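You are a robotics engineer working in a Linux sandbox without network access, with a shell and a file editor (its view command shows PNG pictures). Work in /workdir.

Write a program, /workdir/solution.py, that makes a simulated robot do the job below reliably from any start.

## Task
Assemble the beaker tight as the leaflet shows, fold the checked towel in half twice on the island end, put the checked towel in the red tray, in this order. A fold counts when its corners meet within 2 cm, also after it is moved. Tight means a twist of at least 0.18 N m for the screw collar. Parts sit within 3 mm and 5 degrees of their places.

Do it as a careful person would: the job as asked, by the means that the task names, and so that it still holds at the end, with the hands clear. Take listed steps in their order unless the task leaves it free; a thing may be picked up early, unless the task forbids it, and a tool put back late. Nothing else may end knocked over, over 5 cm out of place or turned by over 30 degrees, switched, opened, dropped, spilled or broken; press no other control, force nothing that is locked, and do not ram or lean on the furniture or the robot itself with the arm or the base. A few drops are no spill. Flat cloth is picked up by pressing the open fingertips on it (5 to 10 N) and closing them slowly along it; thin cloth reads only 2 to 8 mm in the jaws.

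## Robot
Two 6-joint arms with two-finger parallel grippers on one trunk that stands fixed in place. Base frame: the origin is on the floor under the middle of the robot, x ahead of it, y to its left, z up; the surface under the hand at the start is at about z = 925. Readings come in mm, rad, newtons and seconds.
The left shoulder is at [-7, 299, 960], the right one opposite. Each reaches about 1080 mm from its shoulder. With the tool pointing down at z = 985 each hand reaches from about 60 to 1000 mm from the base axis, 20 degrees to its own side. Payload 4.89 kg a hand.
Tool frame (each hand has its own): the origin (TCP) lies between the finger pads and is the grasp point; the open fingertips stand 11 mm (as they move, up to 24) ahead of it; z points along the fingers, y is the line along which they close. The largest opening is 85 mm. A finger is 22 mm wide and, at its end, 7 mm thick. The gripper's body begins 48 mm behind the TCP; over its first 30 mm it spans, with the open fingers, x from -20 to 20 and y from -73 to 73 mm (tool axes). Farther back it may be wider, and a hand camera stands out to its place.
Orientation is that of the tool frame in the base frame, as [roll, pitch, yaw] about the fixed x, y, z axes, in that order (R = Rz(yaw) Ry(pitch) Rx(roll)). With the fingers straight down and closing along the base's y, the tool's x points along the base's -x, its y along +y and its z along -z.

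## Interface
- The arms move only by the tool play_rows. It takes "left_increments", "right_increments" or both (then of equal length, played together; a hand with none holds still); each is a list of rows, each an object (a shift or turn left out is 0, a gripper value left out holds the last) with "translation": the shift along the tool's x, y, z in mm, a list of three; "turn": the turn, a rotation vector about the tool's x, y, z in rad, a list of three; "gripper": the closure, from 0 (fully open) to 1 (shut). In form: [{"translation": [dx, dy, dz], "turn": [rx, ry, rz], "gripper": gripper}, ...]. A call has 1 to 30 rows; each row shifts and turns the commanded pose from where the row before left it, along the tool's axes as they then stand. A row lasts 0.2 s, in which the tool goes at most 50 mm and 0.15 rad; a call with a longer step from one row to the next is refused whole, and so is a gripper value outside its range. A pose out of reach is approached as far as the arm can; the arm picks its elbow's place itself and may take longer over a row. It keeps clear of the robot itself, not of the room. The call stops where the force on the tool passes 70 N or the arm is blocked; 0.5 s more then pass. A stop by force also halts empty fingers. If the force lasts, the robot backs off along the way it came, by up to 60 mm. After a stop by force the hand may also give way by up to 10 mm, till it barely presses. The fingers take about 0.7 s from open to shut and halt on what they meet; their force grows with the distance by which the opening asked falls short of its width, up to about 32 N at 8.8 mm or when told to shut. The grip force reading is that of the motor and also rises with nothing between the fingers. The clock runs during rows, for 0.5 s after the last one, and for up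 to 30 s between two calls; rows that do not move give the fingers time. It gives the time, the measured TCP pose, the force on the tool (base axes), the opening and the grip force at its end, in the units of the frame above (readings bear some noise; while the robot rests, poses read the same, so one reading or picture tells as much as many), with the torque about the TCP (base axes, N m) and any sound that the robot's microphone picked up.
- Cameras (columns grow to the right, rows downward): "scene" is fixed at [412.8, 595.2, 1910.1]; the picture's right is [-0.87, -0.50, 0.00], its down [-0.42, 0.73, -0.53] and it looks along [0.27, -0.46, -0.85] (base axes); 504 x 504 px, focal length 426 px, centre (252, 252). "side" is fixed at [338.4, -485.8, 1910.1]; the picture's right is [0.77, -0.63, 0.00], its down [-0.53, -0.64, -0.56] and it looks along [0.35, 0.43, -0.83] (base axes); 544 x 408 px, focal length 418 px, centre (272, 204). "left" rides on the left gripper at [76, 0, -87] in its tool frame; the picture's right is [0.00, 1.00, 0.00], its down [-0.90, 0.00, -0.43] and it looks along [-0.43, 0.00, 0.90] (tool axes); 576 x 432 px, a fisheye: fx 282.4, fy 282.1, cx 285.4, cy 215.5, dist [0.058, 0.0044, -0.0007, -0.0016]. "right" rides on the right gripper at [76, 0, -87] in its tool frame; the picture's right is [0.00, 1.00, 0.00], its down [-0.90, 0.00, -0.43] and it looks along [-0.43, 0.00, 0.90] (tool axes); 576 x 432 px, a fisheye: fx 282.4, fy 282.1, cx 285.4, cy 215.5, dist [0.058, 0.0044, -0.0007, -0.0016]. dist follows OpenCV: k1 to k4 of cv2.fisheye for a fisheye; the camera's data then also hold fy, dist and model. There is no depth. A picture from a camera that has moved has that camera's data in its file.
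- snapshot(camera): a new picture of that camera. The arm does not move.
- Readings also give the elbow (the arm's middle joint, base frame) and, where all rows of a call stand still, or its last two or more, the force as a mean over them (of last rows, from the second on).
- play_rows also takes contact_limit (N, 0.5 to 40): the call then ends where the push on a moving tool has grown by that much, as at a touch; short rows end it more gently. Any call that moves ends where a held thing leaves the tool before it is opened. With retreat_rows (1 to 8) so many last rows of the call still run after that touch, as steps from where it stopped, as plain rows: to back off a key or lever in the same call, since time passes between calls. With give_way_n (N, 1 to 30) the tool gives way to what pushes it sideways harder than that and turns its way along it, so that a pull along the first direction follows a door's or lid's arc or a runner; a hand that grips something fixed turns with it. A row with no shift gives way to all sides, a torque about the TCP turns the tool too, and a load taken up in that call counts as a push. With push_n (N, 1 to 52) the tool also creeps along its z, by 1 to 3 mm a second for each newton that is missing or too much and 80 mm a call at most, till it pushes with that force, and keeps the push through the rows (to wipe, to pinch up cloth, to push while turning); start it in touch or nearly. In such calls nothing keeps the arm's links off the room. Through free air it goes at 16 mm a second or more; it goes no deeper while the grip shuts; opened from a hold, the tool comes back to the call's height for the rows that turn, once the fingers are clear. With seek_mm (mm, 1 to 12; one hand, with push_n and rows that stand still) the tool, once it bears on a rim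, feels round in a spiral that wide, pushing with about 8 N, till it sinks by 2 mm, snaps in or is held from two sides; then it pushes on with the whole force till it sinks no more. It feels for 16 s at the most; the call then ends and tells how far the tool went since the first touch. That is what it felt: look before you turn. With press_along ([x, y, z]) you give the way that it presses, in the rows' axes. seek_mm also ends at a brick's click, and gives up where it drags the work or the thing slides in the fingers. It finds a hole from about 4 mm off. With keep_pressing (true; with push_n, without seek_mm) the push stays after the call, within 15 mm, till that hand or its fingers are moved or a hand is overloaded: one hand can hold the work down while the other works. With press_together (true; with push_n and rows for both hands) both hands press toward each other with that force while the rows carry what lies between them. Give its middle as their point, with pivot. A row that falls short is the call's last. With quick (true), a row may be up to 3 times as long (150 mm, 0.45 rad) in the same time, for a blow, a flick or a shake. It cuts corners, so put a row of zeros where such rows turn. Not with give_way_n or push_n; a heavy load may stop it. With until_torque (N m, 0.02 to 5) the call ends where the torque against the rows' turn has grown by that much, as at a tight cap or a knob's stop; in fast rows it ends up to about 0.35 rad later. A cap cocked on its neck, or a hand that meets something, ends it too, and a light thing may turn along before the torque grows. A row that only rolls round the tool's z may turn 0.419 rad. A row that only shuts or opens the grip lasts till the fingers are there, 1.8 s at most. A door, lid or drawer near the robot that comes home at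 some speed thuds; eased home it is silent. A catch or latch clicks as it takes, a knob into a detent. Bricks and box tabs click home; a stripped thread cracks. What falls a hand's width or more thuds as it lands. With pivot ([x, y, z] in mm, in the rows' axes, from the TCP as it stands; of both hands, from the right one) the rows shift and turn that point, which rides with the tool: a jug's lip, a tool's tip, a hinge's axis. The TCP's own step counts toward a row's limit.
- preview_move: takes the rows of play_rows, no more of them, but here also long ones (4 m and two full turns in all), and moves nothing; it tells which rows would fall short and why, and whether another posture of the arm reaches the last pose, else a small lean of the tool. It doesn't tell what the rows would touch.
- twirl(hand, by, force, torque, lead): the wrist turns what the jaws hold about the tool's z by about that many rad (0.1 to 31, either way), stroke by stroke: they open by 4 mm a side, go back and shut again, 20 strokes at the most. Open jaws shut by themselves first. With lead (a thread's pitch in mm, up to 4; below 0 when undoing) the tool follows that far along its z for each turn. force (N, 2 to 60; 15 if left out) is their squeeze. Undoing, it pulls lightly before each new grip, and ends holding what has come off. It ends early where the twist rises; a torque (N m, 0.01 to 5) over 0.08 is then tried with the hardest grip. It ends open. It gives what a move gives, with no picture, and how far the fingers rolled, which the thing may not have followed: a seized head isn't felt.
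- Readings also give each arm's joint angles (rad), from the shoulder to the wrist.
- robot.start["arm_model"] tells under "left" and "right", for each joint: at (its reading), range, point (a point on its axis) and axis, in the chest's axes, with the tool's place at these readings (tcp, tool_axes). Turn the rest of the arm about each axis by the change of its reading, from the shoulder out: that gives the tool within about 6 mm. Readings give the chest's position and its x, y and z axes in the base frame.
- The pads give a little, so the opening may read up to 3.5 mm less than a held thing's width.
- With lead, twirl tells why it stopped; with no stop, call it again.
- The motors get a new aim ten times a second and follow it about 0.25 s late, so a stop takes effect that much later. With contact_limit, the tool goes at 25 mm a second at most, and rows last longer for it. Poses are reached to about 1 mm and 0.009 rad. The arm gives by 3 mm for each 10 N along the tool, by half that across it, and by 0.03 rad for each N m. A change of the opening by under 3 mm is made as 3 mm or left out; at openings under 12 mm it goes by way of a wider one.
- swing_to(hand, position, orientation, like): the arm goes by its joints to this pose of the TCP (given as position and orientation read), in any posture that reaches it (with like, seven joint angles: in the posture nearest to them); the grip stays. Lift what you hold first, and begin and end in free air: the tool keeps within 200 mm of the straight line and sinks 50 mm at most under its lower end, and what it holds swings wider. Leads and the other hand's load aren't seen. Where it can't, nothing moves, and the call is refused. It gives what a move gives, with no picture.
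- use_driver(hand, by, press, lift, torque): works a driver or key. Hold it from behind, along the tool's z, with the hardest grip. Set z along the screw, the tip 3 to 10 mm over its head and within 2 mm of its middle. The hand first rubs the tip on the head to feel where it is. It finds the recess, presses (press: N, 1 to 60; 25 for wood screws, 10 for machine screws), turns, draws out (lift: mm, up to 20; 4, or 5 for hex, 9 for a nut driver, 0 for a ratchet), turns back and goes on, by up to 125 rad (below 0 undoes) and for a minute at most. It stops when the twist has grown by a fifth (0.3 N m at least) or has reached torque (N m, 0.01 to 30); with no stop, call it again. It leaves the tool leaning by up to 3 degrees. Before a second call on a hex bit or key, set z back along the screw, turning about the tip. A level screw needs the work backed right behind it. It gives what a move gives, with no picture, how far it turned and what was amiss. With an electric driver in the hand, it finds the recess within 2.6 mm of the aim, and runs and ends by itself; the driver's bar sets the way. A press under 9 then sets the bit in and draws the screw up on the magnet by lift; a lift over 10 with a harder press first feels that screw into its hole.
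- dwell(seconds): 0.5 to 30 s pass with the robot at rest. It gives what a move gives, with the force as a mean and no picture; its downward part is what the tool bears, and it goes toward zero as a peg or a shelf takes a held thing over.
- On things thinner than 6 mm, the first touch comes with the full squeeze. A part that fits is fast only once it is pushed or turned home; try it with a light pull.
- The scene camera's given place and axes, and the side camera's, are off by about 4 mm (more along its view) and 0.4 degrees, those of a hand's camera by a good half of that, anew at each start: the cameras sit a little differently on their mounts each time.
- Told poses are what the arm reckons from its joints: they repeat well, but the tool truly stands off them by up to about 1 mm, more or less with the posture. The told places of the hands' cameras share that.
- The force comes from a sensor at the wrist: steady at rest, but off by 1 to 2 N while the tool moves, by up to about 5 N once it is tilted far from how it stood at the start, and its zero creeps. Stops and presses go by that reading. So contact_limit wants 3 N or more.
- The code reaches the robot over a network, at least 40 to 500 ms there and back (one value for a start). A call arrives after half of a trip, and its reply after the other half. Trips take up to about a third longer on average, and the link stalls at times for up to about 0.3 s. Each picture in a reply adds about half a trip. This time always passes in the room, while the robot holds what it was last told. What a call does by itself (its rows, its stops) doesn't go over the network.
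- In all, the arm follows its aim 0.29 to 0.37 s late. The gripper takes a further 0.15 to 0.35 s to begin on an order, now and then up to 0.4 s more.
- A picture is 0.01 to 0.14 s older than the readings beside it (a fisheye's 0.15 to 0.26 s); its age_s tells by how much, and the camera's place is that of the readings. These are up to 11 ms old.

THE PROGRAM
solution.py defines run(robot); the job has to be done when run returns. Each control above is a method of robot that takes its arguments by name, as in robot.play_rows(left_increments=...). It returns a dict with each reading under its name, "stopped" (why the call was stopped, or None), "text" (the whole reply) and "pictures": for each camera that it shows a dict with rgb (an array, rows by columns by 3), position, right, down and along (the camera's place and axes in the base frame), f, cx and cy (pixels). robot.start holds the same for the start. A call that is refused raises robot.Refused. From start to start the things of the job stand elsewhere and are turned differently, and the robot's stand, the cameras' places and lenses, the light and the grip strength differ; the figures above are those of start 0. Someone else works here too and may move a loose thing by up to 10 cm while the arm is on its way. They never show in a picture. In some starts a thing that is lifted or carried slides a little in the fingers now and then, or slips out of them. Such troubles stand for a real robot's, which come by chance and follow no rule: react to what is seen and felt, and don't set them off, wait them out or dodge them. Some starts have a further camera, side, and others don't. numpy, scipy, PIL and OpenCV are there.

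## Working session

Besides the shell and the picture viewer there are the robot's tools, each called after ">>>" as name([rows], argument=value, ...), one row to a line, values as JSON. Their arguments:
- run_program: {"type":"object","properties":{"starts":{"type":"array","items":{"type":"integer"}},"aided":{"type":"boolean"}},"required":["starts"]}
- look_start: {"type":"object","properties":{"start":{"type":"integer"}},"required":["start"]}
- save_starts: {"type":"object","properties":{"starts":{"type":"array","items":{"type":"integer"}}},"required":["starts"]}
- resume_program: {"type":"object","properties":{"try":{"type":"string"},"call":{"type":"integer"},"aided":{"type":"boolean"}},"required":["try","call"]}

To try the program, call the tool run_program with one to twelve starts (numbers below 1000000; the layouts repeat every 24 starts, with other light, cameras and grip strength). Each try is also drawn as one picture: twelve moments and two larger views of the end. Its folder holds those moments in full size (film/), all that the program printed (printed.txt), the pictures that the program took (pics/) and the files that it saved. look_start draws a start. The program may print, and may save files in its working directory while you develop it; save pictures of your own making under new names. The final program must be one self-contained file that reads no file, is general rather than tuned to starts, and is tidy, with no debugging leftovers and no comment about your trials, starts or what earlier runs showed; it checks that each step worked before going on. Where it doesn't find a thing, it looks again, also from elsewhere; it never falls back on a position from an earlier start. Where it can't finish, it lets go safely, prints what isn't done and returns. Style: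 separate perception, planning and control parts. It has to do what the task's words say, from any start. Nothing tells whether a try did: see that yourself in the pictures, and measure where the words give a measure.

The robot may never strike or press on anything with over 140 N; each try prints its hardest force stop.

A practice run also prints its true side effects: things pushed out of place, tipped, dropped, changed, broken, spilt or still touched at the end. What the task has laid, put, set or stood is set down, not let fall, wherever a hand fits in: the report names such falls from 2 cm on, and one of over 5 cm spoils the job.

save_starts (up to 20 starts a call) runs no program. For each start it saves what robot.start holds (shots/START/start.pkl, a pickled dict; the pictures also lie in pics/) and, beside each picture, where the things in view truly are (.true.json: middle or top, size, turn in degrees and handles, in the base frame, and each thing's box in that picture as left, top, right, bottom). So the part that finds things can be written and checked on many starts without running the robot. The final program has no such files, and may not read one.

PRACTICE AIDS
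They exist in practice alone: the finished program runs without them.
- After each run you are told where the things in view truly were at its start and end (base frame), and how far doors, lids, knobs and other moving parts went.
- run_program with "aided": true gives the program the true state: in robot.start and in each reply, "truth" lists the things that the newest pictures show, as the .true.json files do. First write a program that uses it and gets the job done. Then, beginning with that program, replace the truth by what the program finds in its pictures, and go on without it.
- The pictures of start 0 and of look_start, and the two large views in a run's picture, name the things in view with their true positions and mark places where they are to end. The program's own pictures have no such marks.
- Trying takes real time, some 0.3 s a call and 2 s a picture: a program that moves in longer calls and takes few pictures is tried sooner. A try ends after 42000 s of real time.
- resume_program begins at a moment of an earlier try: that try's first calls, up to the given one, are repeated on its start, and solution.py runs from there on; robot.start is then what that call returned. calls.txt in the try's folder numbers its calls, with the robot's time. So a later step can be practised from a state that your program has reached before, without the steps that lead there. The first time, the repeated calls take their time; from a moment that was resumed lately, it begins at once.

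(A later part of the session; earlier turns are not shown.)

View /workdir/v/c.png

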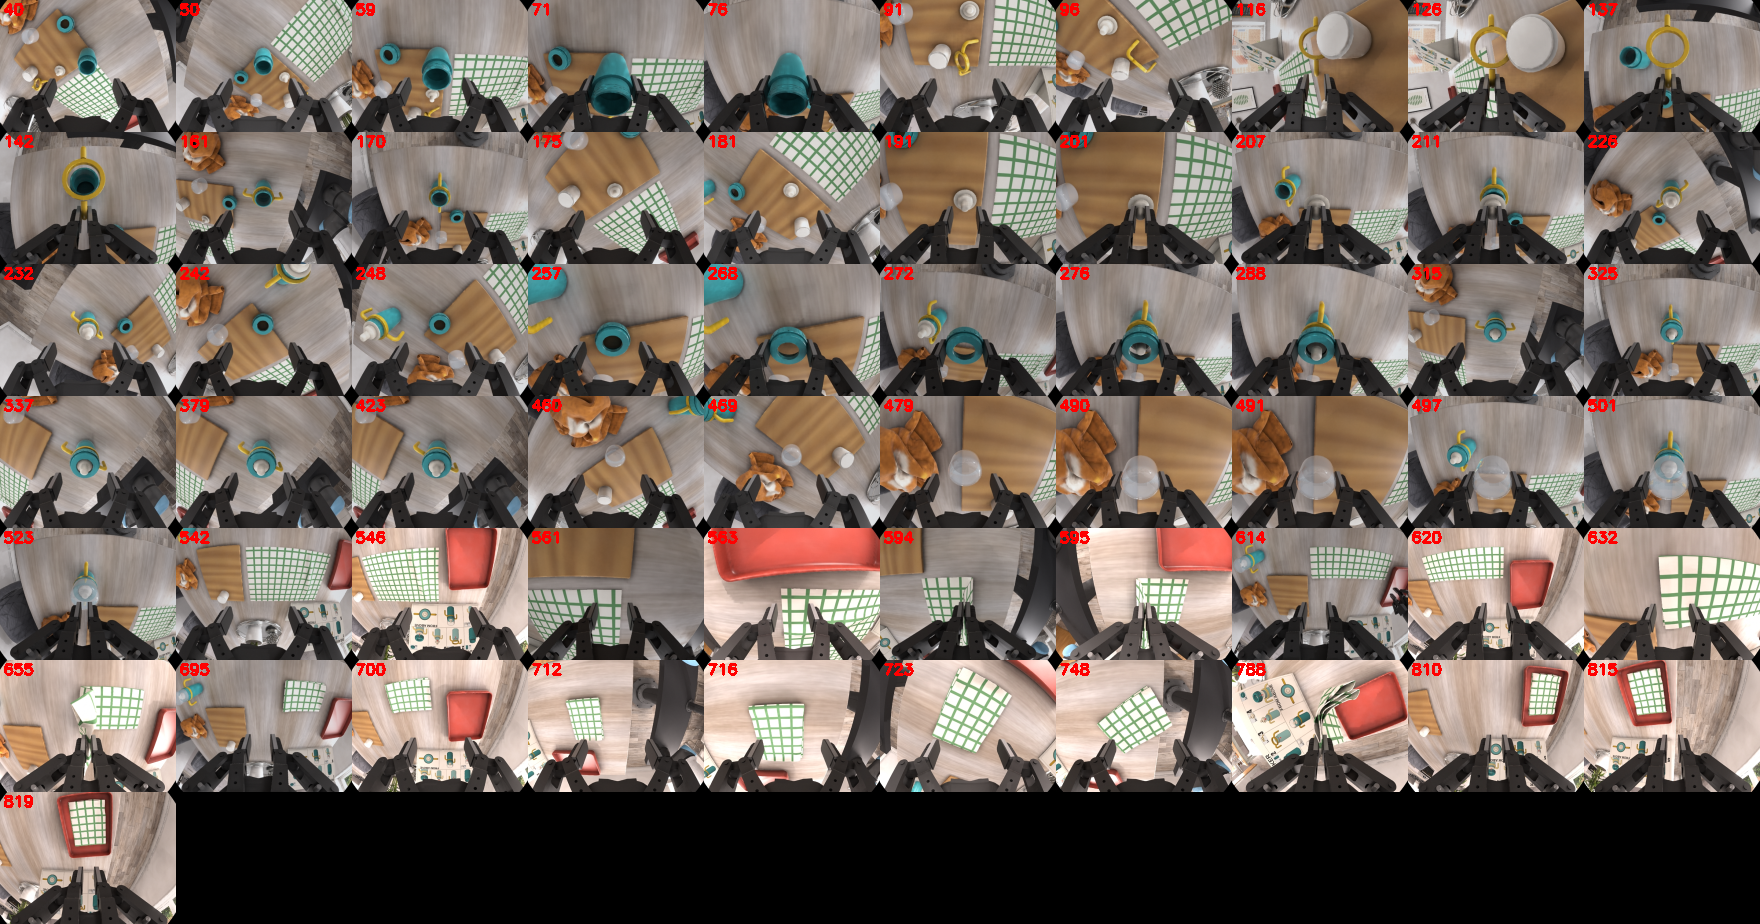

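```bash
cd /workdir && show(){ awk -v a=$2 -v b=$3 '{if($2>=a&&$2<=b) printf "%s:%s(%.1f)%s ", $1,$2,$2-p,($4=="snapshot"?"S":""); p=$2} END{print ""}' runs/$1/calls.txt; }; echo 247; show 114_start247 489 535; echo 244; show 114_start244 704 748; echo 249; show 114_start249 1088 1130; echo; echo 247 towel; show 114_start247 535 820; echo 244 towel; show 114_start244 748 1020; grep -n "push_n\|def press\|def click\|def push" solution.py
```

```text
247
254:489.0(1.2) 255:490.1(1.1) 256:490.2(0.1)S 257:491.4(1.2) 258:491.6(0.2)S 259:496.2(4.6) 260:497.3(1.1) 261:497.5(0.2)S 262:500.1(2.6) 263:501.1(1.0) 264:501.3(0.2)S 265:502.7(1.4) 266:504.0(1.3) 267:505.2(1.2) 268:506.6(1.4) 269:508.7(2.1) 270:511.1(2.4) 271:512.5(1.4) 272:514.4(1.9) 273:516.0(1.6) 274:518.1(2.1) 275:519.3(1.2) 276:520.5(1.2) 277:521.8(1.3) 278:522.8(1.0) 279:523.0(0.2)S 280:526.1(3.1) 281:528.5(2.4) 282:531.0(2.5) 283:533.4(2.4) 
244
396:704.5(1.3) 397:705.7(1.2) 398:706.6(0.9) 399:706.7(0.1)S 400:707.7(1.0) 401:707.8(0.1)S 402:712.4(4.6) 403:713.3(0.9) 404:713.4(0.1)S 405:715.8(2.4) 406:716.8(1.0) 407:716.8(0.0)S 408:718.2(1.4) 409:719.3(1.1) 410:720.5(1.2) 411:721.9(1.4) 412:723.9(2.0) 413:726.2(2.3) 414:727.5(1.3) 415:729.3(1.8) 416:730.8(1.5) 417:732.5(1.7) 418:733.7(1.2) 419:734.8(1.1) 420:735.9(1.1) 421:736.9(1.0) 422:736.9(0.0)S 423:739.7(2.8) 424:742.0(2.3) 425:744.3(2.3) 426:746.7(2.4) 
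249
541:1089.1(1.3) 542:1090.1(1.0) 543:1090.3(0.2)S 544:1091.5(1.2) 545:1091.7(0.2)S 546:1095.1(3.4) 547:1096.1(1.0) 548:1096.3(0.2)S 549:1099.7(3.4) 550:1100.8(1.1) 551:1101.0(0.2)S 552:1102.4(1.4) 553:1103.6(1.2) 554:1104.8(1.2) 555:1106.8(2.0) 556:1108.3(1.5) 557:1110.2(1.9) 558:1111.8(1.6) 559:1113.7(1.9) 560:1114.9(1.2) 561:1116.1(1.2) 562:1117.4(1.3) 563:1118.4(1.0) 564:1118.6(0.2)S 565:1121.6(3.0) 566:1124.0(2.4) 567:1126.5(2.5) 568:1128.9(2.4) 

247 towel
284:535.3(1.9) 285:537.1(1.8) 286:540.8(3.7) 287:541.8(1.0) 288:542.0(0.2)S 289:545.0(3.0) 290:546.0(1.0) 291:546.2(0.2)S 292:548.4(2.2) 293:552.9(4.5) 294:554.5(1.6) 295:558.8(4.3) 296:560.6(1.8) 297:561.6(1.0) 298:561.8(0.2)S 299:563.0(1.2) 300:563.2(0.2)S 301:564.7(1.5) 302:566.0(1.3) 303:567.4(1.4) 304:569.9(2.5) 305:571.7(1.8) 306:573.5(1.8) 307:577.2(3.7) 308:578.2(1.0) 309:580.1(1.9) 310:586.9(6.8) 311:588.6(1.7) 312:592.8(4.2) 313:593.9(1.1) 314:594.0(0.1)S 315:595.2(1.2) 316:595.4(0.2)S 317:600.0(4.6) 318:601.7(1.7) 319:604.1(2.4) 320:606.3(2.2) 321:608.8(2.5) 322:613.4(4.6) 323:614.5(1.1) 324:614.7(0.2)S 325:619.2(4.5) 326:620.3(1.1) 327:620.5(0.2)S 328:624.9(4.4) 329:626.3(1.4) 330:629.8(3.5) 331:631.6(1.8) 332:632.7(1.1) 333:632.9(0.2)S 334:634.4(1.5) 335:635.7(1.3) 336:637.1(1.4) 337:639.5(2.4) 338:643.4(3.9) 339:644.4(1.0) 340:646.5(2.1) 341:649.0(2.5) 342:654.5(5.5) 343:655.5(1.0) 344:655.7(0.2)S 345:662.0(6.3) 346:663.7(1.7) 347:666.3(2.6) 348:668.6(2.3) 349:671.0(2.4) 350:672.7(1.7) 351:675.1(2.4) 352:677.4(2.3) 353:679.8(2.4) 354:683.8(4.0) 355:686.1(2.3) 356:689.7(3.6) 357:693.8(4.1) 358:694.8(1.0) 359:695.0(0.2)S 360:698.8(3.8) 361:699.8(1.0) 362:700.0(0.2)S 363:704.5(4.5) 364:706.0(1.5) 365:711.6(5.6) 366:712.7(1.1) 367:712.9(0.2)S 368:715.2(2.3) 369:716.3(1.1) 370:716.5(0.2)S 371:722.7(6.2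) 372:723.7(1.0) 373:723.9(0.2)S 374:725.2(1.3) 375:726.9(1.7) 376:728.7(1.8) 377:730.6(1.9) 378:733.2(2.6) 379:740.0(6.8) 380:742.3(2.3) 381:744.7(2.4) 382:747.4(2.7) 383:748.4(1.0) 384:748.6(0.2)S 385:749.9(1.3) 386:754.0(4.1) 387:756.4(2.4) 388:757.7(1.3) 389:762.9(5.2) 390:767.1(4.2) 391:773.0(5.9) 392:774.6(1.6) 393:780.9(6.3) 394:786.8(5.9) 395:787.8(1.0) 396:788.0(0.2)S 397:795.0(7.0) 398:798.0(3.0) 399:800.3(2.3) 400:802.9(2.6) 401:805.2(2.3) 402:809.0(3.8) 403:810.1(1.1) 404:810.2(0.1)S 405:813.8(3.6) 406:814.9(1.1) 407:815.0(0.1)S 408:817.8(2.8) 409:818.9(1.1) 410:819.0(0.1)S 
244 towel
427:748.4(1.7) 428:750.3(1.9) 429:753.7(3.4) 430:754.6(0.9) 431:754.7(0.1)S 432:757.5(2.8) 433:758.4(0.9) 434:758.4(0.0)S 435:760.7(2.3) 436:764.6(3.9) 437:766.2(1.6) 438:770.7(4.5) 439:772.5(1.8) 440:773.4(0.9) 441:773.5(0.1)S 442:774.5(1.0) 443:774.5(0.0)S 444:775.9(1.4) 445:777.0(1.1) 446:778.4(1.4) 447:780.7(2.3) 448:782.4(1.7) 449:786.0(3.6) 450:786.9(0.9) 451:788.6(1.7) 452:795.4(6.8) 453:796.3(0.9) 454:800.5(4.2) 455:801.4(0.9) 456:801.5(0.1)S 457:802.4(0.9) 458:802.5(0.1)S 459:806.9(4.4) 460:808.5(1.6) 461:810.8(2.3) 462:812.9(2.1) 463:815.3(2.4) 464:819.8(4.5) 465:820.8(1.0) 466:820.8(0.0)S 467:825.4(4.6) 468:826.3(0.9) 469:826.4(0.1)S 470:831.2(4.8) 471:832.6(1.4) 472:836.1(3.5) 473:837.8(1.7) 474:838.8(1.0) 475:838.8(0.0)S 476:840.2(1.4) 477:841.4(1.2) 478:842.7(1.3) 479:845.0(2.3) 480:848.8(3.8) 481:849.7(0.9) 482:851.6(1.9) 483:854.0(2.4) 484:859.3(5.3) 485:860.2(0.9) 486:860.3(0.1)S 487:866.3(6.0) 488:867.8(1.5) 489:870.4(2.6) 490:872.5(2.1) 491:874.8(2.3) 492:876.2(1.4) 493:878.5(2.3) 494:880.6(2.1) 495:883.0(2.4) 496:886.9(3.9) 497:889.0(2.1) 498:892.2(3.2) 499:896.7(4.5) 500:897.7(1.0) 501:897.7(0.0)S 502:900.7(3.0) 503:901.6(0.9) 504:901.7(0.1)S 505:906.7(5.0)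 506:908.1(1.4) 507:914.0(5.9) 508:914.9(0.9) 509:915.0(0.1)S 510:917.2(2.2) 511:918.1(0.9) 512:918.2(0.1)S 513:924.4(6.2) 514:925.4(1.0) 515:925.4(0.0)S 516:926.6(1.2) 517:928.1(1.5) 518:929.9(1.8) 519:931.6(1.7) 520:934.1(2.5) 521:940.9(6.8) 522:943.2(2.3) 523:944.4(1.2) 524:946.1(1.7) 525:948.6(2.5) 526:949.5(0.9) 527:949.6(0.1)S 528:950.8(1.2) 529:954.9(4.1) 530:957.2(2.3) 531:958.4(1.2) 532:959.5(1.1) 533:960.6(1.1) 534:965.8(5.2) 535:969.9(4.1) 536:975.7(5.8) 537:977.2(1.5) 538:983.4(6.2) 539:989.7(6.3) 540:990.7(1.0) 541:990.7(0.0)S 542:997.5(6.8) 543:1000.5(3.0) 544:1001.8(1.3) 545:1004.3(2.5) 546:1006.5(2.2) 547:1009.8(3.3) 548:1010.9(1.1) 549:1011.0(0.1)S 550:1014.2(3.2) 551:1015.1(0.9) 552:1015.2(0.1)S 553:1017.4(2.2) 554:1018.3(0.9) 555:1018.4(0.1)S 
1338:    def press(self, force, count=6):
1340:        self.play([STILL] * count, push_n=force, press_along=list(self.pose.R.T @ -Z))
1543:        hand.play(rows + [STILL] * 2, push_n=push, press_along=list(hand.pose.R.T @ -Z))
1763:            if not hand.play([{'turn': [0, 0, 0.15]}] * 30, push_n=35, until_torque=0.08):
1766:                    hand.play([{'turn': [0, 0, 0.025]}] * 3, push_n=52)
1902:        rig.play({hand: [STILL] * 8 for hand in pinches}, push_n=10)
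1905:            if rig.play({hand: self.closing(pinch, hand.opening) for hand, pinch in pinches.items()}, push_n=10):
1920:            self.rig.play(rows, push_n=10)
1933:        rig.play({hand: [STILL] * 7 for hand in strokes}, push_n=7)
2008:        hand.play(rows + [STILL] * 2, push_n=5)
2029:        hand.play([STILL] * 9, push_n=7)
2030:        hand.play(rows_along(poses) + [STILL] * 2, push_n=7)
```

```bash
cd /workdir && ls dev/src; cat build.sh; cat dev/x9.py | head -60; cat dev/queue.txt
```

```text
a_head.py
b0_shapes.py
b1_view.py
b2_parts.py
b3_flat.py
c0_arm.py
c1_grips.py
c2_folds.py
d0_hand.py
d1_beaker.py
d2_towel.py
e_job.py
#!/bin/sh
# build.sh [final|extra.py]
cd /workdir
if [ "$1" = final ]; then
python - <<'PY'
import glob
parts = [open(f).read().strip('\n') for f in sorted(glob.glob('dev/src/[a-e]*.py'))]
open('solution.py', 'w').write('\n\n\n'.join(parts) + '\n')
PY
else cat dev/src/[a-e]*.py $1 dev/debug.py > solution.py; fi
python -m py_compile solution.py && rm -rf __pycache__

def run(robot):
    import fcntl
    with open('/workdir/dev/queue.txt', 'r+') as q:
        fcntl.flock(q, fcntl.LOCK_EX)
        lines = q.read().splitlines(); line = lines[0]
        q.seek(0); q.truncate(); q.write('\n'.join(lines[1:]) + '\n')
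    folder, n, code = line.split(None, 2)
    rig, scene = RESUME(robot, folder, n)
    DEBUG(line); print(line)
    G = globals(); G.update(rig=rig, scene=scene, f=Folder(rig, scene), hand=rig.left, robot=robot)
    exec(open('/workdir/dev/lab4.py').read(), G)
    exec(code, G)
```

```bash
cd /workdir && sed -n 1255,1420p solution.py
```

```text
            self.sounds += ' '.join(line for line in self.reading['text'].splitlines() if line.startswith('heard'))
            if self.reading['stopped']:
                return False
        return True

    def follow(self, ways, step=45.0, **options):
        """Take hands through equally long lists of poses, in straight lines and in time with each other."""
        paths = {hand: [hand.pose] for hand in ways}
        for goals in zip(*ways.values()):
            legs = [(path[-1], goal) for path, goal in zip(paths.values(), goals)]
            count = max(max(norm(b.p - a.p) / step, norm(rotvec(a.R.T @ b.R)) / 0.12) for a, b in legs) // 1 + 1
            for path, (a, b) in zip(paths.values(), legs):
                path += [a.toward(b, share) for share in np.arange(1, count + 1) / count]
        return self.play({hand: rows_along(path) + [STILL] for hand, path in paths.items()}, **options)

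    def set_openings(self, hands, opening):
        self.play({hand: [{'gripper': closure(opening)}] for hand in hands})


class Hand:
    """One arm with its gripper and its camera."""

    def __init__(self, rig, side):
        self.rig, self.side, self.arm = rig, side, ArmModel(rig.reading, side)
        self.mount = self.cast = None

    def read(self, name):
        return np.array(self.rig.reading[f'{self.side}_{name}'], float)

    @property
    def pose(self):
        return Pose(self.read('position'), Rotation.from_euler('xyz', self.read('orientation')).as_matrix())

    @property
    def opening(self):
        return float(self.read('grip_width'))

    @property
    def joints(self):
        return self.read('joint angles')[self.arm.used]

    def tipping(self, way):
        """How much more the fingertip on that side bears than the other one."""
        moment = 1000 * self.read('moment') - np.cross(tip_ahead(self.opening) * self.pose.axis, self.read('ft_force'))
        return float(moment @ np.cross(way, Z)) / (self.opening / 2 + 3)

    def play(self, rows, **options):
        return self.rig.play({self: rows}, **options)

    def move(self, *poses, step=45.0, **options):
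        return self.rig.follow({self: poses}, step, **options)

    def rise(self, distance):
        return self.move(self.pose.shifted(distance * Z), step=20)

    def trim(self, goal):
        """Take up what a move has left over."""
        for _ in range(3):
            if norm(goal.p - self.pose.p) > 0.3 or norm(rotvec(goal.R.T @ self.pose.R)) > 0.004:
                self.move(goal)

    def travel(self, goal, height=0.0, step=45.0):
        """Go to a pose by way of a height, turning the way that the joints allow and coming down slowly."""
        start, ends = self.pose, (self.joints, self.arm.solve(goal, 0.05))
        if ends[1] is None:
            raise Trouble('a pose is out of reach')
        first, last = (at_height(pose.p, max(pose.p[2], height)) for pose in (start, goal))
        while last[2] > goal.p[2] and self.arm.solve(Pose(last, goal.R), 0.05) is None:
            last = last + 15 * unit(at_height(self.arm.points[0] - last, 0))
        turning = np.abs(ends[1] - ends[0])[[0, -1]].sum() + angle_between(start.axis, goal.axis)
        shares = np.linspace(0, 1, int(max(norm(last - first) / step, turning / 0.13)) + 2)
        turns = [Rotation.from_matrix(self.arm.forward(ends[0] + s * (ends[1] - ends[0]))[0].R) for s in shares]
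        across = [Pose(first + s * (last - first), R.as_matrix()) for s, R in zip(shares[1:-1], turns[1:-1])]
        count = int(norm(last - goal.p) / (18 if lean_of(goal) < 0.7 else 10)) + 2
        down = [Pose(place, goal.R) for place in np.linspace(last, goal.p, count)]
        if not self.move(Pose(first, start.R), *across, *down, step=step):
            raise Trouble('a move was stopped: ' + self.rig.reading['stopped'])

    def go(self, goal, obstacles, carried=None, step=45.0, least=0.0):
        """Travel to a pose over whatever stands in the way; carried are the points of a load, in the tool frame."""
        bodies = [hand_points(self.opening), WRIST] + ([] if carried is None else [carried])
        self.travel(goal, max(least, *(cruising_height(self.pose, goal, body, obstacles) for body in bodies)), step)

    def press(self, force, count=6):
        """Press straight down, for so many rows. The push stays on until the next one changes it."""
        self.play([STILL] * count, push_n=force, press_along=list(self.pose.R.T @ -Z))

    def ease(self):
        self.press(1, 8)

    def set_opening(self, opening):
        self.rig.set_openings([self], opening)

    def look(self):
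        self.play([STILL])
        picture = self.rig.robot.snapshot(camera=self.side)['pictures'][self.side]
        return View(picture, self.pose, self.opening, self.mount, self.cast)

    def calibrate(self, goal):
        """Learn the camera's mounting and colours, over the bare island."""
        self.set_opening(WIDEST)
        for back in (0, 40, 80):
            self.travel(goal.shifted(-back * X), self.pose.p[2])
            view = self.look()
            mount, support = calibrate(view)
            if support > 0.6:
                self.mount, self.cast = mount, view.cast
                return
        raise Trouble(f'the {self.side} camera does not show its fingers')


@dataclass
class Load:
    """A part between the fingers: its pose in the tool frame, the opening that it reads, and the one asked for."""
    shape: Shape
    held: Pose
    width: float
    asked: float


class Handler:
    """Finds, takes and puts down the beaker's parts with one hand."""

    LONGEST_SLIDE = 45.0
    # The push with which a part that lay upside down is rolled up, and the tilt from which it falls upright.
    ROLLING = {COLLAR: (25, 0.7), COVER: (10, 0.3)}

    def __init__(self, hand, scene):
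        self.hand, self.scene, self.load = hand, scene, None

    def go(self, goal, step=45.0):
        self.hand.go(goal, self.scene.obstacles(), self.load and self.load.held(self.load.shape.points), step)

    def look(self):
        view = self.hand.look()
        view.carried = [(self.load.shape, view.tool @ self.load.held)] if self.load else []
        return view

    def views_of(self, target, distance, yaws):
        views = []
        for yaw in yaws:
            self.go(looking_at(target, yaw, distance + 60 * bool(self.load), self.hand.mount, self.hand.arm))
            if not self.load and self.hand.opening < WIDEST - 5:
                self.hand.set_opening(WIDEST)
            views.append(self.look())
        return views

    def search(self, shape, views, centre, radius, toppled=True):
        floors = [TABLE, BOARD_TOP] + [BOARD_TOP + RING_ON_POST] * (shape is RING)
        return Finder(shape, views, self.scene.others(shape)).search(centre, radius, floors, toppled)

    def survey(self):
        """Find the board, what stands around it and, as far as they show, the parts."""
        scene = self.scene
        for middle in ([760, -330], [700, -450], [700, -150]):
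            views = self.views_of(at_height(middle, TABLE), 400, (0.9, -0.9, 0))
            scene.board = find_board(views)
            if scene.board:
                break
        else:
            raise Trouble('the board with the parts is not to be seen')
        scene.clutter = find_clutter(views)
        for shape in (RING, CUP, COLLAR, POST, SPOUT, COVER):
            pose, support = scene.likeliest(shape, self.search(shape, views, scene.board.centre, 200, toppled=False))
            if support > shape.sure:
                scene.note(shape, pose)
```

```bash
cd /workdir && sed -n 1420,1880p solution.py
```

```text
                scene.note(shape, pose)

    def close_views(self, shape):
        """Two near views of a shape, from the side on which less stands in the way."""
        middle = self.scene.poses[shape](shape.middle)
        offsets = self.scene.obstacles(shape, *self.scene.fitted) - middle
        in_way = lambda yaw: np.sum(norm(offsets - np.outer(offsets[:, 2], Z - 0.5 * heading(yaw))) < 45)
        yaws = min([(0.9, -0.9), (1.7, 0), (0, -1.7)], key=lambda pair: sum(map(in_way, pair)))
        return self.views_of(middle, 230 + 0.4 * shape.height, yaws)

    def confirm(self, shape):
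        """Look from near by where a shape is noted, and correct the note. Gives the views if it is there."""
        scene = self.scene
        for _ in range(3):
            views, noted = self.close_views(shape), scene.poses[shape]
            finder = Finder(shape, views, scene.hiding(shape))
            fits = finder.follow(noted)
            if scene.on_cup(shape):
                fits += finder.follow(noted, (10, 20)) + finder.askew(scene.seat(shape, noted.R))
            pose, support = scene.likeliest(shape, fits + self.search(shape, views, noted.p, 110))
            if shape is CUP and pose.axis[2] > 0.999:
                pose, support = finder.refine(scene.standing(pose), [3, 3, 0.1], 1e-4, (3, 2, 1, 1))
            if support < shape.sure - 0.1:
                break
            scene.note(shape, pose)
            if norm(pose(shape.middle) - noted(shape.middle)) < 30:
                return views if support > shape.sure else None
        return None

    def locate(self, shape):
        """Find a shape, if need be by looking round for it, and give two near views of it."""
        scene = self.scene
        last = scene.poses[shape].p if shape in scene.poses else scene.board.centre
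        places = [last, scene.board.centre] + [last + 260 * heading(a) for a in np.radians([90, -90, 180, 45, -45])]
        places += [np.array([x, 50, TABLE]) for x in (480, 780)]
        views = shape in scene.poses and self.confirm(shape)
        while places and not views:
            place = at_height(np.clip(places.pop(0)[:2], [430, -650], [850, 50]), TABLE)
            fits = self.search(shape, self.views_of(place, 380, (0.9, 0, -0.9)), place, 230)
            pose, support = scene.likeliest(shape, fits)
            if support > shape.sure - 0.1:
                scene.note(shape, pose)
                views = self.confirm(shape)
        if not views:
            raise Trouble(f'the {shape.name} is not to be found')
        return views

    def still_there(self, shape, view):
        return Finder(shape, [view], self.scene.hiding(shape)).support(self.scene.poses[shape]) > 0.19

    def check_load(self):
        """Measure how the held part sits in the fingers, and give the view."""
        view, load = self.look(), self.load
        pose, support = Finder(load.shape, [view]).refine_held(view.tool @ load.held, view.tool)
        if abs(self.hand.opening - load.width) > 4 or support < 0.1:
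            self.abandon()
            raise Trouble(f'the {load.shape.name} has slipped')
        change = norm(pose(load.shape.points) - view.tool(load.held(load.shape.points))).max()
        if support > 0.2 and (change > 2.5 or not load.shape.round):
            if load.shape.round and angle_between(pose.axis, view.tool.R @ load.held.axis) < 0.04:
                pose = Pose(pose(load.shape.middle), view.tool.R @ load.held.R) @ Pose(-load.shape.middle)
            load.held, view.carried = view.tool.inverse() @ pose, [(load.shape, pose)]
        return view

    def take(self, shape, grip, views):
        """Close the fingers on a located shape and lift it a little."""
        hand, scene, first = self.hand, self.scene, self.scene.poses[shape]
        hand.set_opening(grip.opening)
        brink = 8 + tip_ahead(grip.opening) - (grip.tool.inverse()(shape.points)[:, 2].min() if shape.round else 0)
        self.go(backed_off(first @ grip.tool, brink + 30))
        hand.move(backed_off(first @ grip.tool, brink), step=5, contact_limit=6)
        last = self.look()
        pose, _ = Finder(shape, views + [last], scene.hiding(shape)).settled(first)
        if shape.round:
            pose = Pose(pose.p, turn_onto(first.axis, pose.axis) @ first.R)
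        scene.poses[shape], tool = pose, pose @ grip.tool
        if self.still_there(shape, last):
            hand.trim(backed_off(tool, brink))
            if hand.move(tool, step=5, contact_limit=6) or norm(hand.pose.p - tool.p) < 2.5:
                asked = grip.width - 3 if shape is COVER else 0
                hand.set_opening(asked)
                if max(asked + 1, grip.width - 3.5) < hand.opening < grip.width + 3.5:
                    held = hand.pose.inverse() @ pose if shape.round else grip.held.inverse()
                    self.load = Load(shape, held, hand.opening, asked)
                    del scene.poses[shape]
                    hand.rise(18)
                    return self.check_load()
                hand.set_opening(grip.opening)
        scene.misses.append(tool)
        hand.move(backed_off(tool, brink + 30), step=20)
        raise Trouble(f'the fingers have missed the {shape.name}')

    def tool_for(self, target):
        return target @ self.load.held.inverse()

    def lower_onto(self, target, beyond):
        """Lower the held part from just above to a pose, and on till it touches. Gives how far above it stops."""
        self.hand.move(self.tool_for(target).shifted(-beyond * Z), step=2.5, contact_limit=4)
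        return self.height_over(target)

    def height_over(self, target):
        return self.hand.pose(self.load.held.p)[2] - target.p[2]

    def release(self):
        load, self.load = self.load, None
        self.scene.note(load.shape, self.hand.pose @ load.held)
        self.hand.set_opening(load.width + 16)
        self.hand.move(backed_off(self.hand.pose, 55), step=15)

    def put_down(self, target):
        self.go(self.tool_for(target).shifted(25 * Z), 25)
        self.check_load()
        self.hand.trim(self.tool_for(target).shifted(10 * Z))
        self.lower_onto(target, 15)
        if self.load.shape in self.ROLLING and 0.7 < angle_between(target.axis, Z) < 1.5:
            self.roll_up(target.axis, *self.ROLLING[self.load.shape])
        self.release()

    def roll_up(self, axis, push, tilt):
        """Roll a part that stands on its edge toward upright, so that it does not fall back; it turns in the pads."""
        hand, shift = self.hand, 33 * (tilt - angle_between(axis, Z)) * unit(at_height(axis, 0))
        hand.press(push)
        rows = rows_along([hand.pose.shifted(share * shift) for share in np.linspace(0, 1, 12)])
        hand.play(rows + [STILL] * 2, push_n=push, press_along=list(hand.pose.R.T @ -Z))
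        hand.ease()

    def set_down_blindly(self):
        """Lower the held part onto the island, however far it may have slid down in the fingers."""
        hand, load, slide = self.hand, self.load, self.LONGEST_SLIDE * Z
        pose = hand.pose @ load.held
        with suppress(Trouble):
            target = self.within_reach(restings(load.shape, pose.R, self.scene.free_spot(120)))
            lowest = hand.pose.inverse()(pose(load.shape.points) - slide)
            hand.go(self.tool_for(target).shifted(slide), self.scene.obstacles(), lowest, 20)
        pose = hand.pose @ load.held
        self.lower_onto(resting(load.shape, pose.R, at_height(pose(load.shape.middle), TABLE)), 3)
        self.release()

    def abandon(self):
        """Set down what still hangs in the fingers; where they have lost it, note where to look for it."""
        load, scene = self.load, self.scene
        if not load:
            return
        # A stop halts empty fingers where they are, so their opening tells something only once they close again.
        self.hand.set_opening(load.asked)
        if self.hand.opening > load.asked + 1:
            self.set_down_blindly()
        else:
            shape, pose, self.load = load.shape, self.hand.pose @ load.held, None
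            if shape is not CUP and norm((pose.p - scene.poses[CUP].p)[:2]) < 25:
                scene.note(shape, scene.seat(shape, pose.R))
            else:
                scene.note(shape, resting(shape, np.eye(3), at_height(pose.p, TABLE)))

    def fetch(self, shape):
        """Have a part in the hand, held so that it can be fitted. One that lies awkwardly is first laid anew."""
        arm, scene = self.hand.arm, self.scene
        if self.load and self.load.shape is shape:
            return self.check_load()
        self.abandon()
        for _ in range(4):
            views = self.locate(shape)
            pose, spot = scene.poses[shape], scene.free_spot(130, shape)
            grip = choose_grip(shape, pose, grips_for(shape), scene, arm)
            if grip:
                return self.take(shape, grip, views)
            plan = turning(shape, pose, spot, scene, arm) or righting(shape, pose, spot, scene, arm)
            if plan:
                self.lay_anew(shape, *plan, views)
            else:
                self.make_room(shape)
        raise Trouble(f'the {shape.name} cannot be taken as it lies')

    def lay_anew(self, shape, grip, target, views):
        try:
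            self.take(shape, grip, views)
            self.put_down(target)
        finally:
            self.abandon()

    def make_room(self, shape):
        """Take away the loose part that stands nearest to a shape."""
        arm, scene = self.hand.arm, self.scene

        def distance(other):
            return norm(scene.poses[other](other.middle) - scene.poses[shape](shape.middle))

        other = min((other for other, _ in scene.others(shape, POST, CUP, *scene.fitted)), key=distance, default=None)
        views = other and distance(other) < 130 and self.locate(other)
        grip = views and distance(other) < 130 and choose_grip(other, scene.poses[other], grips_for(other), scene, arm)
        if not grip:
            raise Trouble(f'the {shape.name} cannot be taken as it lies')
        self.take(other, grip, views)
        self.put_down(self.upright_at(scene.free_spot(130) + other.height * Z))

    def within_reach(self, targets):
        """The first of these poses that the arm can bring the held part to."""
        for target in targets:
            tool = self.tool_for(target)
            if self.hand.arm.reaches(tool, tool.shifted(90 * Z), obstacles=self.scene.obstacles()):
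                return target
        raise Trouble(f'the place of the {self.load.shape.name} is out of reach')

    def upright_at(self, place):
        """A pose of the held part with its top at that place."""
        return self.within_reach(Pose(place, R) for R in upright_turns(self.load.shape, self.load.held, self.hand.pose))


class Assembler(Handler):
    """Puts the beaker together."""

    ENTRY = {RING: 22, SPOUT: 9, COLLAR: 10, COVER: 8}
    WISHED_TWIST, LEAST_TWIST = 0.30, 0.22

    def __init__(self, hand, scene):
        super().__init__(hand, scene)
        self.cup_aside = self.tight = False

    def assemble(self):
        """Work through the leaflet; after a mishap, go on from where things then stand."""
        self.survey()
        for tries_left in reversed(range(16)):
            try:
                return self.carry_on()
            except Trouble:
                if not tries_left:
                    raise

    def carry_on(self):
        if not self.cup_aside or self.scene.poses[CUP].axis[2] < 0.999:
            self.stand_cup_aside()
        for shape in (RING, SPOUT, COLLAR):
            if shape not in self.scene.fitted:
                self.fit(shape)
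        if not self.tight:
            self.tighten()
            self.tight = True
        self.close_cover()

    def stand_cup_aside(self):
        """Stand the cup on the bare island, where the hand has room and the towel will pass it by."""
        self.cup_aside = False
        self.fetch(CUP)
        self.put_down(self.upright_at(self.scene.free_spot(110) + CUP.height * Z))
        self.cup_aside = True

    def aim(self, shape):
        """Bring the held part just over its seat on the cup, and give that seat."""
        scene, views = self.scene, []
        for rise, aside in ((55, 90), (8, 0)):
            seat = self.upright_at(scene.seat(shape).p)
            tool = self.tool_for(seat)
            self.go(tool.shifted((self.ENTRY[shape] + rise) * Z + aside * at_height(tool.R[:, 1], 0)), 25)
            views.append(self.check_load())
            cup, support = Finder(CUP, views, scene.others(CUP)).refine(scene.poses[CUP], [3, 3, 0.2], 1e-4)
            scene.note(CUP, cup if support > 0.2 else scene.poses[CUP])
            if support < 0.2 or not self.still_there(CUP, views[-1]):
                self.locate(CUP)
                raise Trouble('the cup keeps moving')
        seat = scene.seat(shape, seat.R)
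        self.hand.trim(self.tool_for(seat).shifted((self.ENTRY[shape] + 3) * Z))
        return seat

    def hook_on(self, seat, low):
        """Start the held part on the rim slantwise, and give its seat as it then lies."""
        hand = self.hand
        above, beside, drawn, level = hooking(seat, MOUTHS[self.load.shape], low)
        hand.rise(6)
        hand.move(self.tool_for(above), step=5)
        hand.trim(self.tool_for(above))
        hand.move(self.tool_for(beside), step=1.0, contact_limit=3)
        dip = self.height_over(drawn) * Z
        hand.move(self.tool_for(drawn.shifted(dip + 0.3 * Z)), step=1.0)
        hand.move(*(self.tool_for(drawn.toward(level, share).shifted(dip)) for share in np.linspace(0.2, 1, 5)))
        return Pose(at_height(level.p, seat.p[2]), seat.R)

    def slip_on(self, seat):
        """Lower the held part onto its seat; slantwise, where it catches on the rim."""
        hand, shape = self.hand, self.load.shape
        ahead = unit(at_height(hand.pose.R[:, 0] * np.sign(hand.pose.R[0, 0]), 0))
        for low in (None, ahead, np.cross(Z, ahead), -ahead):
            if self.lower_onto(seat if low is None else self.hook_on(seat, low), 3) > 2.5:
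                if shape is not RING:
                    hand.press(10)
                    hand.ease()
                if self.height_over(seat) > 2.5:
                    self.check_load()
            if self.height_over(seat) < 4:
                return
        hand.rise(30)
        self.abandon()
        raise Trouble(f'the {shape.name} does not go onto the cup')

    def put_on(self, shape):
        self.fetch(shape)
        self.slip_on(self.aim(shape))
        self.release()

    def sits(self, shape):
        """Look whether a part that is supposed to be on the cup sits in its place there."""
        scene = self.scene
        if not scene.on_cup(shape):
            return False
        views = self.locate(CUP)
        seat = scene.seat(shape, scene.poses[shape].R)
        pose, support = Finder(shape, views).settled(seat)
        if support < 0.25 or norm(pose.p - seat.p) > 4.5 or angle_between(pose.axis, Z) > 0.1:
            return False
        scene.poses[shape] = Pose(seat.p, pose.R)
        return True

    def fit(self, shape):
        """Put a part on the cup, and see that it sits there."""
        if not self.sits(shape):
            self.put_on(shape)
            if not self.sits(shape):
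                raise Trouble(f'the {shape.name} does not sit in its place')
        self.scene.fitted.append(shape)

    def grip_collar(self):
        """Grip the collar by its upper step, with the wrist turned back for a long stroke."""
        hand, top = self.hand, self.scene.poses[COLLAR].p
        bearing = np.arctan2(*(top - hand.arm.points[0])[1::-1])
        tool = Pose(top + (tip_ahead(COLLAR_STEP_WIDTH) - COLLAR_STEP_HEIGHT + 1.5) * Z, pointing_down(bearing + 2.2))
        hand.set_opening(70)
        self.go(tool.shifted(35 * Z))
        if self.still_there(COLLAR, self.look()) and hand.move(tool.shifted(3 * Z), step=5, contact_limit=6):
            hand.trim(tool)
            hand.set_opening(0)
            if abs(hand.opening - COLLAR_STEP_WIDTH) < 2.5:
                return
            hand.set_opening(70)
        hand.rise(40)
        self.locate(CUP)
        raise Trouble('the fingers have missed the collar')

    def tighten(self):
        """Screw the collar down. The fingertips push on its ledge, which keeps the cup from turning along."""
        hand, scene = self.hand, self.scene
        for _ in range(4):
            self.grip_collar()
            rest, twist = hand.read('moment')[2], 0.0
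            hand.press(35)
            if not hand.play([{'turn': [0, 0, 0.15]}] * 30, push_n=35, until_torque=0.08):
                hand.press(52)
                for _ in range(11):
                    hand.play([{'turn': [0, 0, 0.025]}] * 3, push_n=52)
                    twist = max(twist, hand.read('moment')[2] - rest)
                    if twist > self.WISHED_TWIST:
                        break
            hand.ease()
            top = hand.pose.p + (COLLAR_STEP_HEIGHT - tip_ahead(COLLAR_STEP_WIDTH)) * Z
            scene.note(CUP, Pose(at_height(top, scene.poses[CUP].p[2])))
            scene.poses[COLLAR] = Pose(top)
            hand.set_opening(70)
            hand.rise(35)
            if twist > self.LEAST_TWIST and top[2] - scene.poses[CUP].p[2] < TIGHT_COLLAR + 1.8:
                return
        raise Trouble('the collar does not come tight')

    def close_cover(self):
        """Put the cover on and press it home with the fingertips, till it snaps."""
        hand = self.hand
        self.fetch(COVER)
        hand.rig.sounds = ''
        self.put_on(COVER)
        if 'snap' in hand.rig.sounds:
            return
        tool = Pose(self.scene.poses[COVER].p + tip_ahead(10) * Z, pointing_down())
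        self.go(tool.shifted(25 * Z))
        hand.set_opening(10)
        hand.trim(tool.shifted(20 * Z))
        if self.still_there(COVER, self.look()) and not hand.move(tool.shifted(-12 * Z), step=2.5, contact_limit=4):
            for force in (15, 30, 42, 52):
                hand.press(force, 8)
                if 'snap' in hand.rig.sounds:
                    break
            hand.ease()
        snapped = 'snap' in hand.rig.sounds
        hand.rise(60)
        hand.set_opening(WIDEST)
        if not snapped:
            self.locate(CUP)
            raise Trouble('the cover does not snap on')


class Folder:
    """Folds the towel and lays it in the tray."""

    # The least and the most that the fingers read with so many layers properly pinched.
    READINGS = {1: (0.8, 9.5), 2: (3.8, 9.5)}

    def __init__(self, rig, scene):
        self.rig, self.scene = rig, scene
        self.around = np.array([720.0, 50, TABLE])
        self.loose_way = X + Y
        self.edge = None

    def finish(self):
        """Look at the towel and do the step that it calls for, till it lies folded in the tray."""
        steps, margin = {0: self.fold_away, 1: self.fold_across, 2: self.lay_in_tray}, 11
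        for _ in range(10):
            towel, tray = self.survey(), self.scene.tray
            if towel.folds == 2 and tray.outside(towel.corners).max() < -margin:
                return
            try:
                if tray.outside(towel.centre) < 0:
                    self.centre_in_tray(towel)
                    margin = 2
                else:
                    steps[towel.folds](towel)
            except Trouble:
                self.put_back()
        raise Trouble('the towel does not get folded and into the tray')

    def go(self, hand, goal, step=45.0):
        if hand.pose.p[2] < TABLE + 110:
            hand.rise(TABLE + 120 - hand.pose.p[2])
        hand.go(goal, self.scene.obstacles(), step=step, least=TABLE + 120)

    def park(self, hand):
        self.go(hand, Pose(at_height(hand.arm.points[0] + 340 * X, 1230), pointing_down()))

    def stand_clear(self):
        for hand in (self.rig.left, self.rig.right):
            if hand.pose.p[2] < TABLE + 250:
                self.park(hand)

    def look_at(self, target):
        """Look down on a place with the nearer hand, once the other one is out of its way."""
        hand, other = sorted((self.rig.left, self.rig.right), key=lambda one: norm(one.arm.points[0] - target))
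        goal = looking_at(at_height(target, TABLE), 0, 400, hand.mount, hand.arm, 0.2, 0.36)
        if abs(other.pose.p[1] - goal.p[1]) < 300 or (other.pose.p - goal.p)[1] * other.arm.points[0][1] < 0:
            self.park(other)
        self.go(hand, goal)
        return hand.look()

    def look_over(self, place):
        """Look at the folded towel from near by, with the left hand turned so that the island's edge shows too."""
        if self.rig.right.pose.p[1] > -350:
            self.park(self.rig.right)
        self.go(self.rig.left, Pose(at_height(place, TABLE) + [-30, -40, 170], pointing_down(np.pi / 2)))
        return self.rig.left.look()

    def survey(self):
        """Look from above, from elsewhere if need be, and give the towel's outline; the tray is noted too."""
        for shift in (0 * X, -120 * X, 100 * X, 200 * Y, -200 * Y):
            middle = np.clip(self.around + shift, [450, -250, 0], [820, 300, TABLE])
            views = [self.look_at(middle + aside * Y) for aside in (-170, 170)]
            self.scene.tray = find_tray(views) or self.scene.tray
            towel = find_towel(views)
            if towel and not towel.whole and towel.centre[0] < 520:
                towel = find_towel(views + [self.look_over(towel.centre)])
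            if towel and self.scene.tray and self.scene.tray.outside(towel.centre) < 0:
                towel = find_towel([self.look_at(self.scene.tray.centre)], rises=[11])
            if towel:
                self.around = towel.centre
                if towel.whole and towel.folds is not None and self.scene.tray:
                    return towel
        raise Trouble('the towel lies crumpled' if towel and towel.whole else 'the towel or the tray is not to be seen')
```

```bash
cd /workdir; show(){ awk -v a=$2 -v b=$3 '{if($2>=a&&$2<=b) printf "%s:%s(%.1f)%s ", $1,$2,$2-p,($4=="snapshot"?"S":""); p=$2} END{print ""}' runs/$1/calls.txt; }; echo 247; show 114_start247 325 470; echo 244; show 114_start244 561 690; echo 249; show 114_start249 340 480; echo; show 114_start247 50 325
```

```text
247
179:325.1(0.2)S 180:327.1(2.0) 181:334.0(6.9) 182:336.2(2.2) 183:337.2(1.0) 184:337.4(0.2)S 185:340.0(2.6) 186:341.2(1.2) 187:342.5(1.3) 188:343.7(1.2) 189:345.8(2.1) 190:347.8(2.0) 191:354.7(6.9) 192:357.1(2.4) 193:358.6(1.5) 194:360.0(1.4) 195:361.0(1.0) 196:367.9(6.9) 197:374.7(6.8) 198:378.2(3.5) 199:379.2(1.0) 200:379.4(0.2)S 201:382.0(2.6) 202:383.2(1.2) 203:384.4(1.2) 204:385.7(1.3) 205:388.0(2.3) 206:390.0(2.0) 207:398.9(8.9) 208:401.3(2.4) 209:402.7(1.4) 210:404.2(1.5) 211:405.2(1.0) 212:412.1(6.9) 213:418.9(6.8) 214:422.4(3.5) 215:423.4(1.0) 216:423.6(0.2)S 217:426.1(2.5) 218:427.4(1.3) 219:428.6(1.2) 220:429.9(1.3) 221:432.2(2.3) 222:434.2(2.0) 223:435.9(1.7) 224:437.9(2.0) 225:439.4(1.5) 226:440.8(1.4) 227:442.2(1.4) 228:443.7(1.5) 229:445.1(1.4) 230:446.6(1.5) 231:448.0(1.4) 232:449.4(1.4) 233:451.9(2.5) 234:453.5(1.6) 235:454.9(1.4) 236:457.6(2.7) 237:459.1(1.5) 238:460.1(1.0) 239:460.3(0.2)S 240:467.2(6.9) 241:468.7(1.5) 242:469.7(1.0) 243:469.9(0.2)S 
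244
328:561.5(0.9) 329:561.6(0.1)S 330:563.3(1.7) 331:570.0(6.7) 332:572.5(2.5) 333:573.5(1.0) 334:573.5(0.0)S 335:575.9(2.4) 336:577.1(1.2) 337:578.2(1.1) 338:579.3(1.1) 339:581.5(2.2) 340:583.5(2.0) 341:590.6(7.1) 342:593.0(2.4) 343:594.3(1.3) 344:595.6(1.3) 345:596.5(0.9) 346:603.3(6.8) 347:610.0(6.7) 348:613.4(3.4) 349:614.3(0.9) 350:614.4(0.1)S 351:616.8(2.4) 352:617.9(1.1) 353:619.0(1.1) 354:620.2(1.2) 355:622.4(2.2) 356:624.3(1.9) 357:632.7(8.4) 358:635.0(2.3) 359:636.4(1.4) 360:637.7(1.3) 361:638.6(0.9) 362:645.4(6.8) 363:652.1(6.7) 364:655.5(3.4) 365:656.4(0.9) 366:656.4(0.0)S 367:658.8(2.4) 368:660.0(1.2) 369:661.1(1.1) 370:662.2(1.1) 371:664.5(2.3) 372:666.4(1.9) 373:668.2(1.8) 374:670.1(1.9) 375:671.5(1.4) 376:672.8(1.3) 377:675.2(2.4) 378:676.7(1.5) 379:678.0(1.3) 380:680.8(2.8) 381:682.1(1.3) 382:683.0(0.9) 383:683.1(0.1)S 384:687.7(4.6) 385:688.6(0.9) 386:688.7(0.1)S 
249
187:340.5(1.0) 188:340.7(0.2)S 189:342.5(1.8) 190:349.4(6.9) 191:352.0(2.6) 192:353.0(1.0) 193:353.2(0.2)S 194:355.8(2.6) 195:357.1(1.3) 196:358.3(1.2) 197:359.6(1.3) 198:361.9(2.3) 199:363.9(2.0) 200:374.8(10.9) 201:377.2(2.4) 202:378.6(1.4) 203:380.1(1.5) 204:381.1(1.0) 205:388.0(6.9) 206:394.8(6.8) 207:398.3(3.5) 208:399.3(1.0) 209:399.5(0.2)S 210:402.1(2.6) 211:403.3(1.2) 212:404.5(1.2) 213:405.8(1.3) 214:407.9(2.1) 215:409.9(2.0) 216:416.8(6.9) 217:419.2(2.4) 218:420.9(1.7) 219:422.3(1.4) 220:423.3(1.0) 221:430.2(6.9) 222:437.1(6.9) 223:440.5(3.4) 224:441.6(1.1) 225:441.7(0.1)S 226:444.3(2.6) 227:445.5(1.2) 228:446.8(1.3) 229:448.0(1.2) 230:450.1(2.1) 231:452.1(2.0) 232:454.5(2.4) 233:456.6(2.1) 234:458.0(1.4) 235:459.4(1.4) 236:461.1(1.7) 237:462.5(1.4) 238:464.9(2.4) 239:466.4(1.5) 240:467.8(1.4) 241:472.6(4.8) 242:474.1(1.5) 243:475.1(1.0) 244:475.3(0.2)S 

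23:50.0(1.0) 24:50.2(0.2)S 25:52.6(2.4) 26:55.6(3.0) 27:58.1(2.5) 28:59.1(1.0) 29:59.3(0.2)S 30:60.7(1.4) 31:62.0(1.3) 32:63.2(1.2) 33:66.2(3.0) 34:68.5(2.3) 35:69.8(1.3) 36:70.8(1.0) 37:71.0(0.2)S 38:75.0(4.0) 39:76.1(1.1) 40:76.3(0.2)S 41:77.7(1.4) 42:78.9(1.2) 43:80.2(1.3) 44:82.1(1.9) 45:83.8(1.7) 46:85.6(1.8) 47:88.9(3.3) 48:90.3(1.4) 49:91.4(1.1) 50:91.5(0.1)S 51:95.1(3.6) 52:96.2(1.1) 53:96.4(0.2)S 54:101.7(5.3) 55:108.5(6.8) 56:112.6(4.1) 57:114.8(2.2) 58:115.8(1.0) 59:116.0(0.2)S 60:117.5(1.5) 61:118.8(1.3) 62:120.0(1.2) 63:122.4(2.4) 64:123.9(1.5) 65:125.1(1.2) 66:126.2(1.1) 67:126.3(0.1)S 68:133.4(7.1) 69:136.7(3.3) 70:137.7(1.0) 71:137.9(0.2)S 72:140.9(3.0) 73:141.9(1.0) 74:142.1(0.2)S 75:143.6(1.5) 76:144.8(1.2) 77:146.1(1.3) 78:149.3(3.2) 79:150.8(1.5) 80:152.6(1.8) 81:158.1(5.5) 82:160.1(2.0) 83:161.2(1.1) 84:161.3(0.1)S 85:168.3(7.0) 86:169.4(1.1) 87:170.4(1.0) 88:170.6(0.2)S 89:174.1(3.5) 90:175.2(1.1) 91:175.4(0.2)S 92:180.1(4.7) 93:181.2(1.1) 94:181.4(0.2)S 95:184.7(3.3) 96:187.8(3.1) 97:190.5(2.7) 98:191.6(1.1) 99:191.8(0.2)S 100:193.2(1.4) 101:194.4(1.2) 102:195.7(1.3) 103:197.7(2.0) 104:199.3(1.6) 105:200.6(1.3) 106:201.6(1.0) 107:201.8(0.2)S 108:206.2(4.4) 109:207.2(1.0) 110:207.4(0.2)S 111:210.0(2.6) 112:211.0(1.0) 113:211.2(0.2)S 114:212.8(1.6) 115:214.0(1.2) 116:215.2(1.2) 117:217.5(2.3) 118:218.9(1.4) 119:220.8(1.9) 120:223.8(3.0) 121:225.5(1.7) 122:226.5(1.0) 123:226.7(0.2)S 124:231.5(4.8) 125:232.5(1.0) 126:232.7(0.2)S 127:240.0(7.3) 128:241.0(1.0) 129:242.1(1.1) 130:242.3(0.2)S 131:247.0(4.7) 132:248.1(1.1) 133:248.3(0.2)S 134:250.7(2.4) 135:253.9(3.2) 136:256.4(2.5) 137:257.4(1.0) 138:257.6(0.2)S 139:259.0(1.4) 140:260.2(1.2) 141:261.5(1.3) 142:263.3(1.8) 143:265.6(2.3) 144:266.8(1.2) 145:267.9(1.1) 146:268.1(0.2)S 147:271.7(3.6) 148:272.7(1.0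) 149:272.9(0.2)S 150:275.7(2.8) 151:276.8(1.1) 152:276.9(0.1)S 153:278.5(1.6) 154:279.7(1.2) 155:280.9(1.2) 156:282.4(1.5) 157:284.5(2.1) 158:286.9(2.4) 159:288.0(1.1) 160:288.2(0.2)S 161:289.6(1.4) 162:291.0(1.4) 163:292.2(1.2) 164:293.5(1.3) 165:294.7(1.2) 166:297.6(2.9) 167:299.7(2.1) 168:301.7(2.0) 169:303.2(1.5) 170:304.7(1.5) 171:306.5(1.8) 172:313.1(6.6) 173:314.6(1.5) 174:315.6(1.0) 175:315.8(0.2)S 176:322.8(7.0) 177:323.8(1.0) 178:324.9(1.1) 
```

```bash
cd /workdir && cat > solution.py <<'EOF'
def run(robot):
    s = robot.start
    print({k: s[k] for k in ('time', 'stopped', 'right_position', 'right_ft_force', 'right_moment') if k in s})
EOF
```

```text
(no output)
```

>>> resume_program(try="114_start247", call=232)

```text
start 247: the program ran to its end; ended at 450 s after 0 calls; force stops 1, the hardest at 70 N; side effects: du collar is still touched; picture: runs/115_start247/film.png
truly, at the start (base frame, mm): beaker cup middle [653.0, -241.0, 990.0], turned 0.0 degrees; handle ring middle [911.0, -266.0, 949.0], turned -10.0 degrees; spout middle [781.0, -260.0, 957.0], turned -98.0 degrees; screw collar middle [640.0, -374.0, 948.0], turned -32.0 degrees; spout cover middle [765.0, -437.0, 959.0], turned -152.0 degrees; checked towel middle [800.0, 13.0, 926.0], its own corners [[651.0, 218.0, 926.0], [650.0, -194.0, 926.0], [950.0, -194.0, 926.0], [948.0, 217.0, 926.0]], 100% lying open; island end top [740.0, -112.0, 925.0], turned -90.0 degrees; tray top [694.0, 359.0, 929.0], turned -85.0 degrees
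truly, at the end (base frame, mm): beaker cup middle [518.0, -446.0, 978.0], turned -5.0 degrees; handle ring middle [518.0, -447.0, 992.0], turned 178.0 degrees; spout middle [517.0, -446.0, 1044.0], turned -107.0 degrees; screw collar middle [518.0, -446.0, 1030.0], turned 143.0 degrees; spout cover middle [765.0, -437.0, 959.0], turned -152.0 degrees; checked towel middle [800.0, 13.0, 926.0], its own corners [[651.0, 218.0, 926.0], [650.0, -194.0, 926.0], [950.0, -194.0, 926.0], [948.0, 217.0, 926.0]], 100% lying open; island end top [740.0, -112.0, 925.0], turned -90.0 degrees; tray top [694.0, 359.0, 929.0], turned -85.0 degrees; orange t-shirt middle [761.0, -589.0, 955.0], its own corners (two of the hem, then the upper outer ends) [[729.0, -600.0, 934.0], [755.0, -607.0, 926.0], [819.0, -675.0, 926.0], [734.0, -489.0, 927.0]], the middle of its top edge [805.0, -572.0, 927.0], 21% lying open; drying board middle [787.0, -335.0, 957.0], turned -93.0 degrees; red tray middle [694.0, 359.0, 942.0], turned -85.0 degrees
{'time': 449.4, 'stopped': None, 'right_position': [517.3, -446.3, 1054.7], 'right_ft_force': [-1.8, -0.4, 53.2], 'right_moment': [-0.03, 0.57, 0.27]}
```

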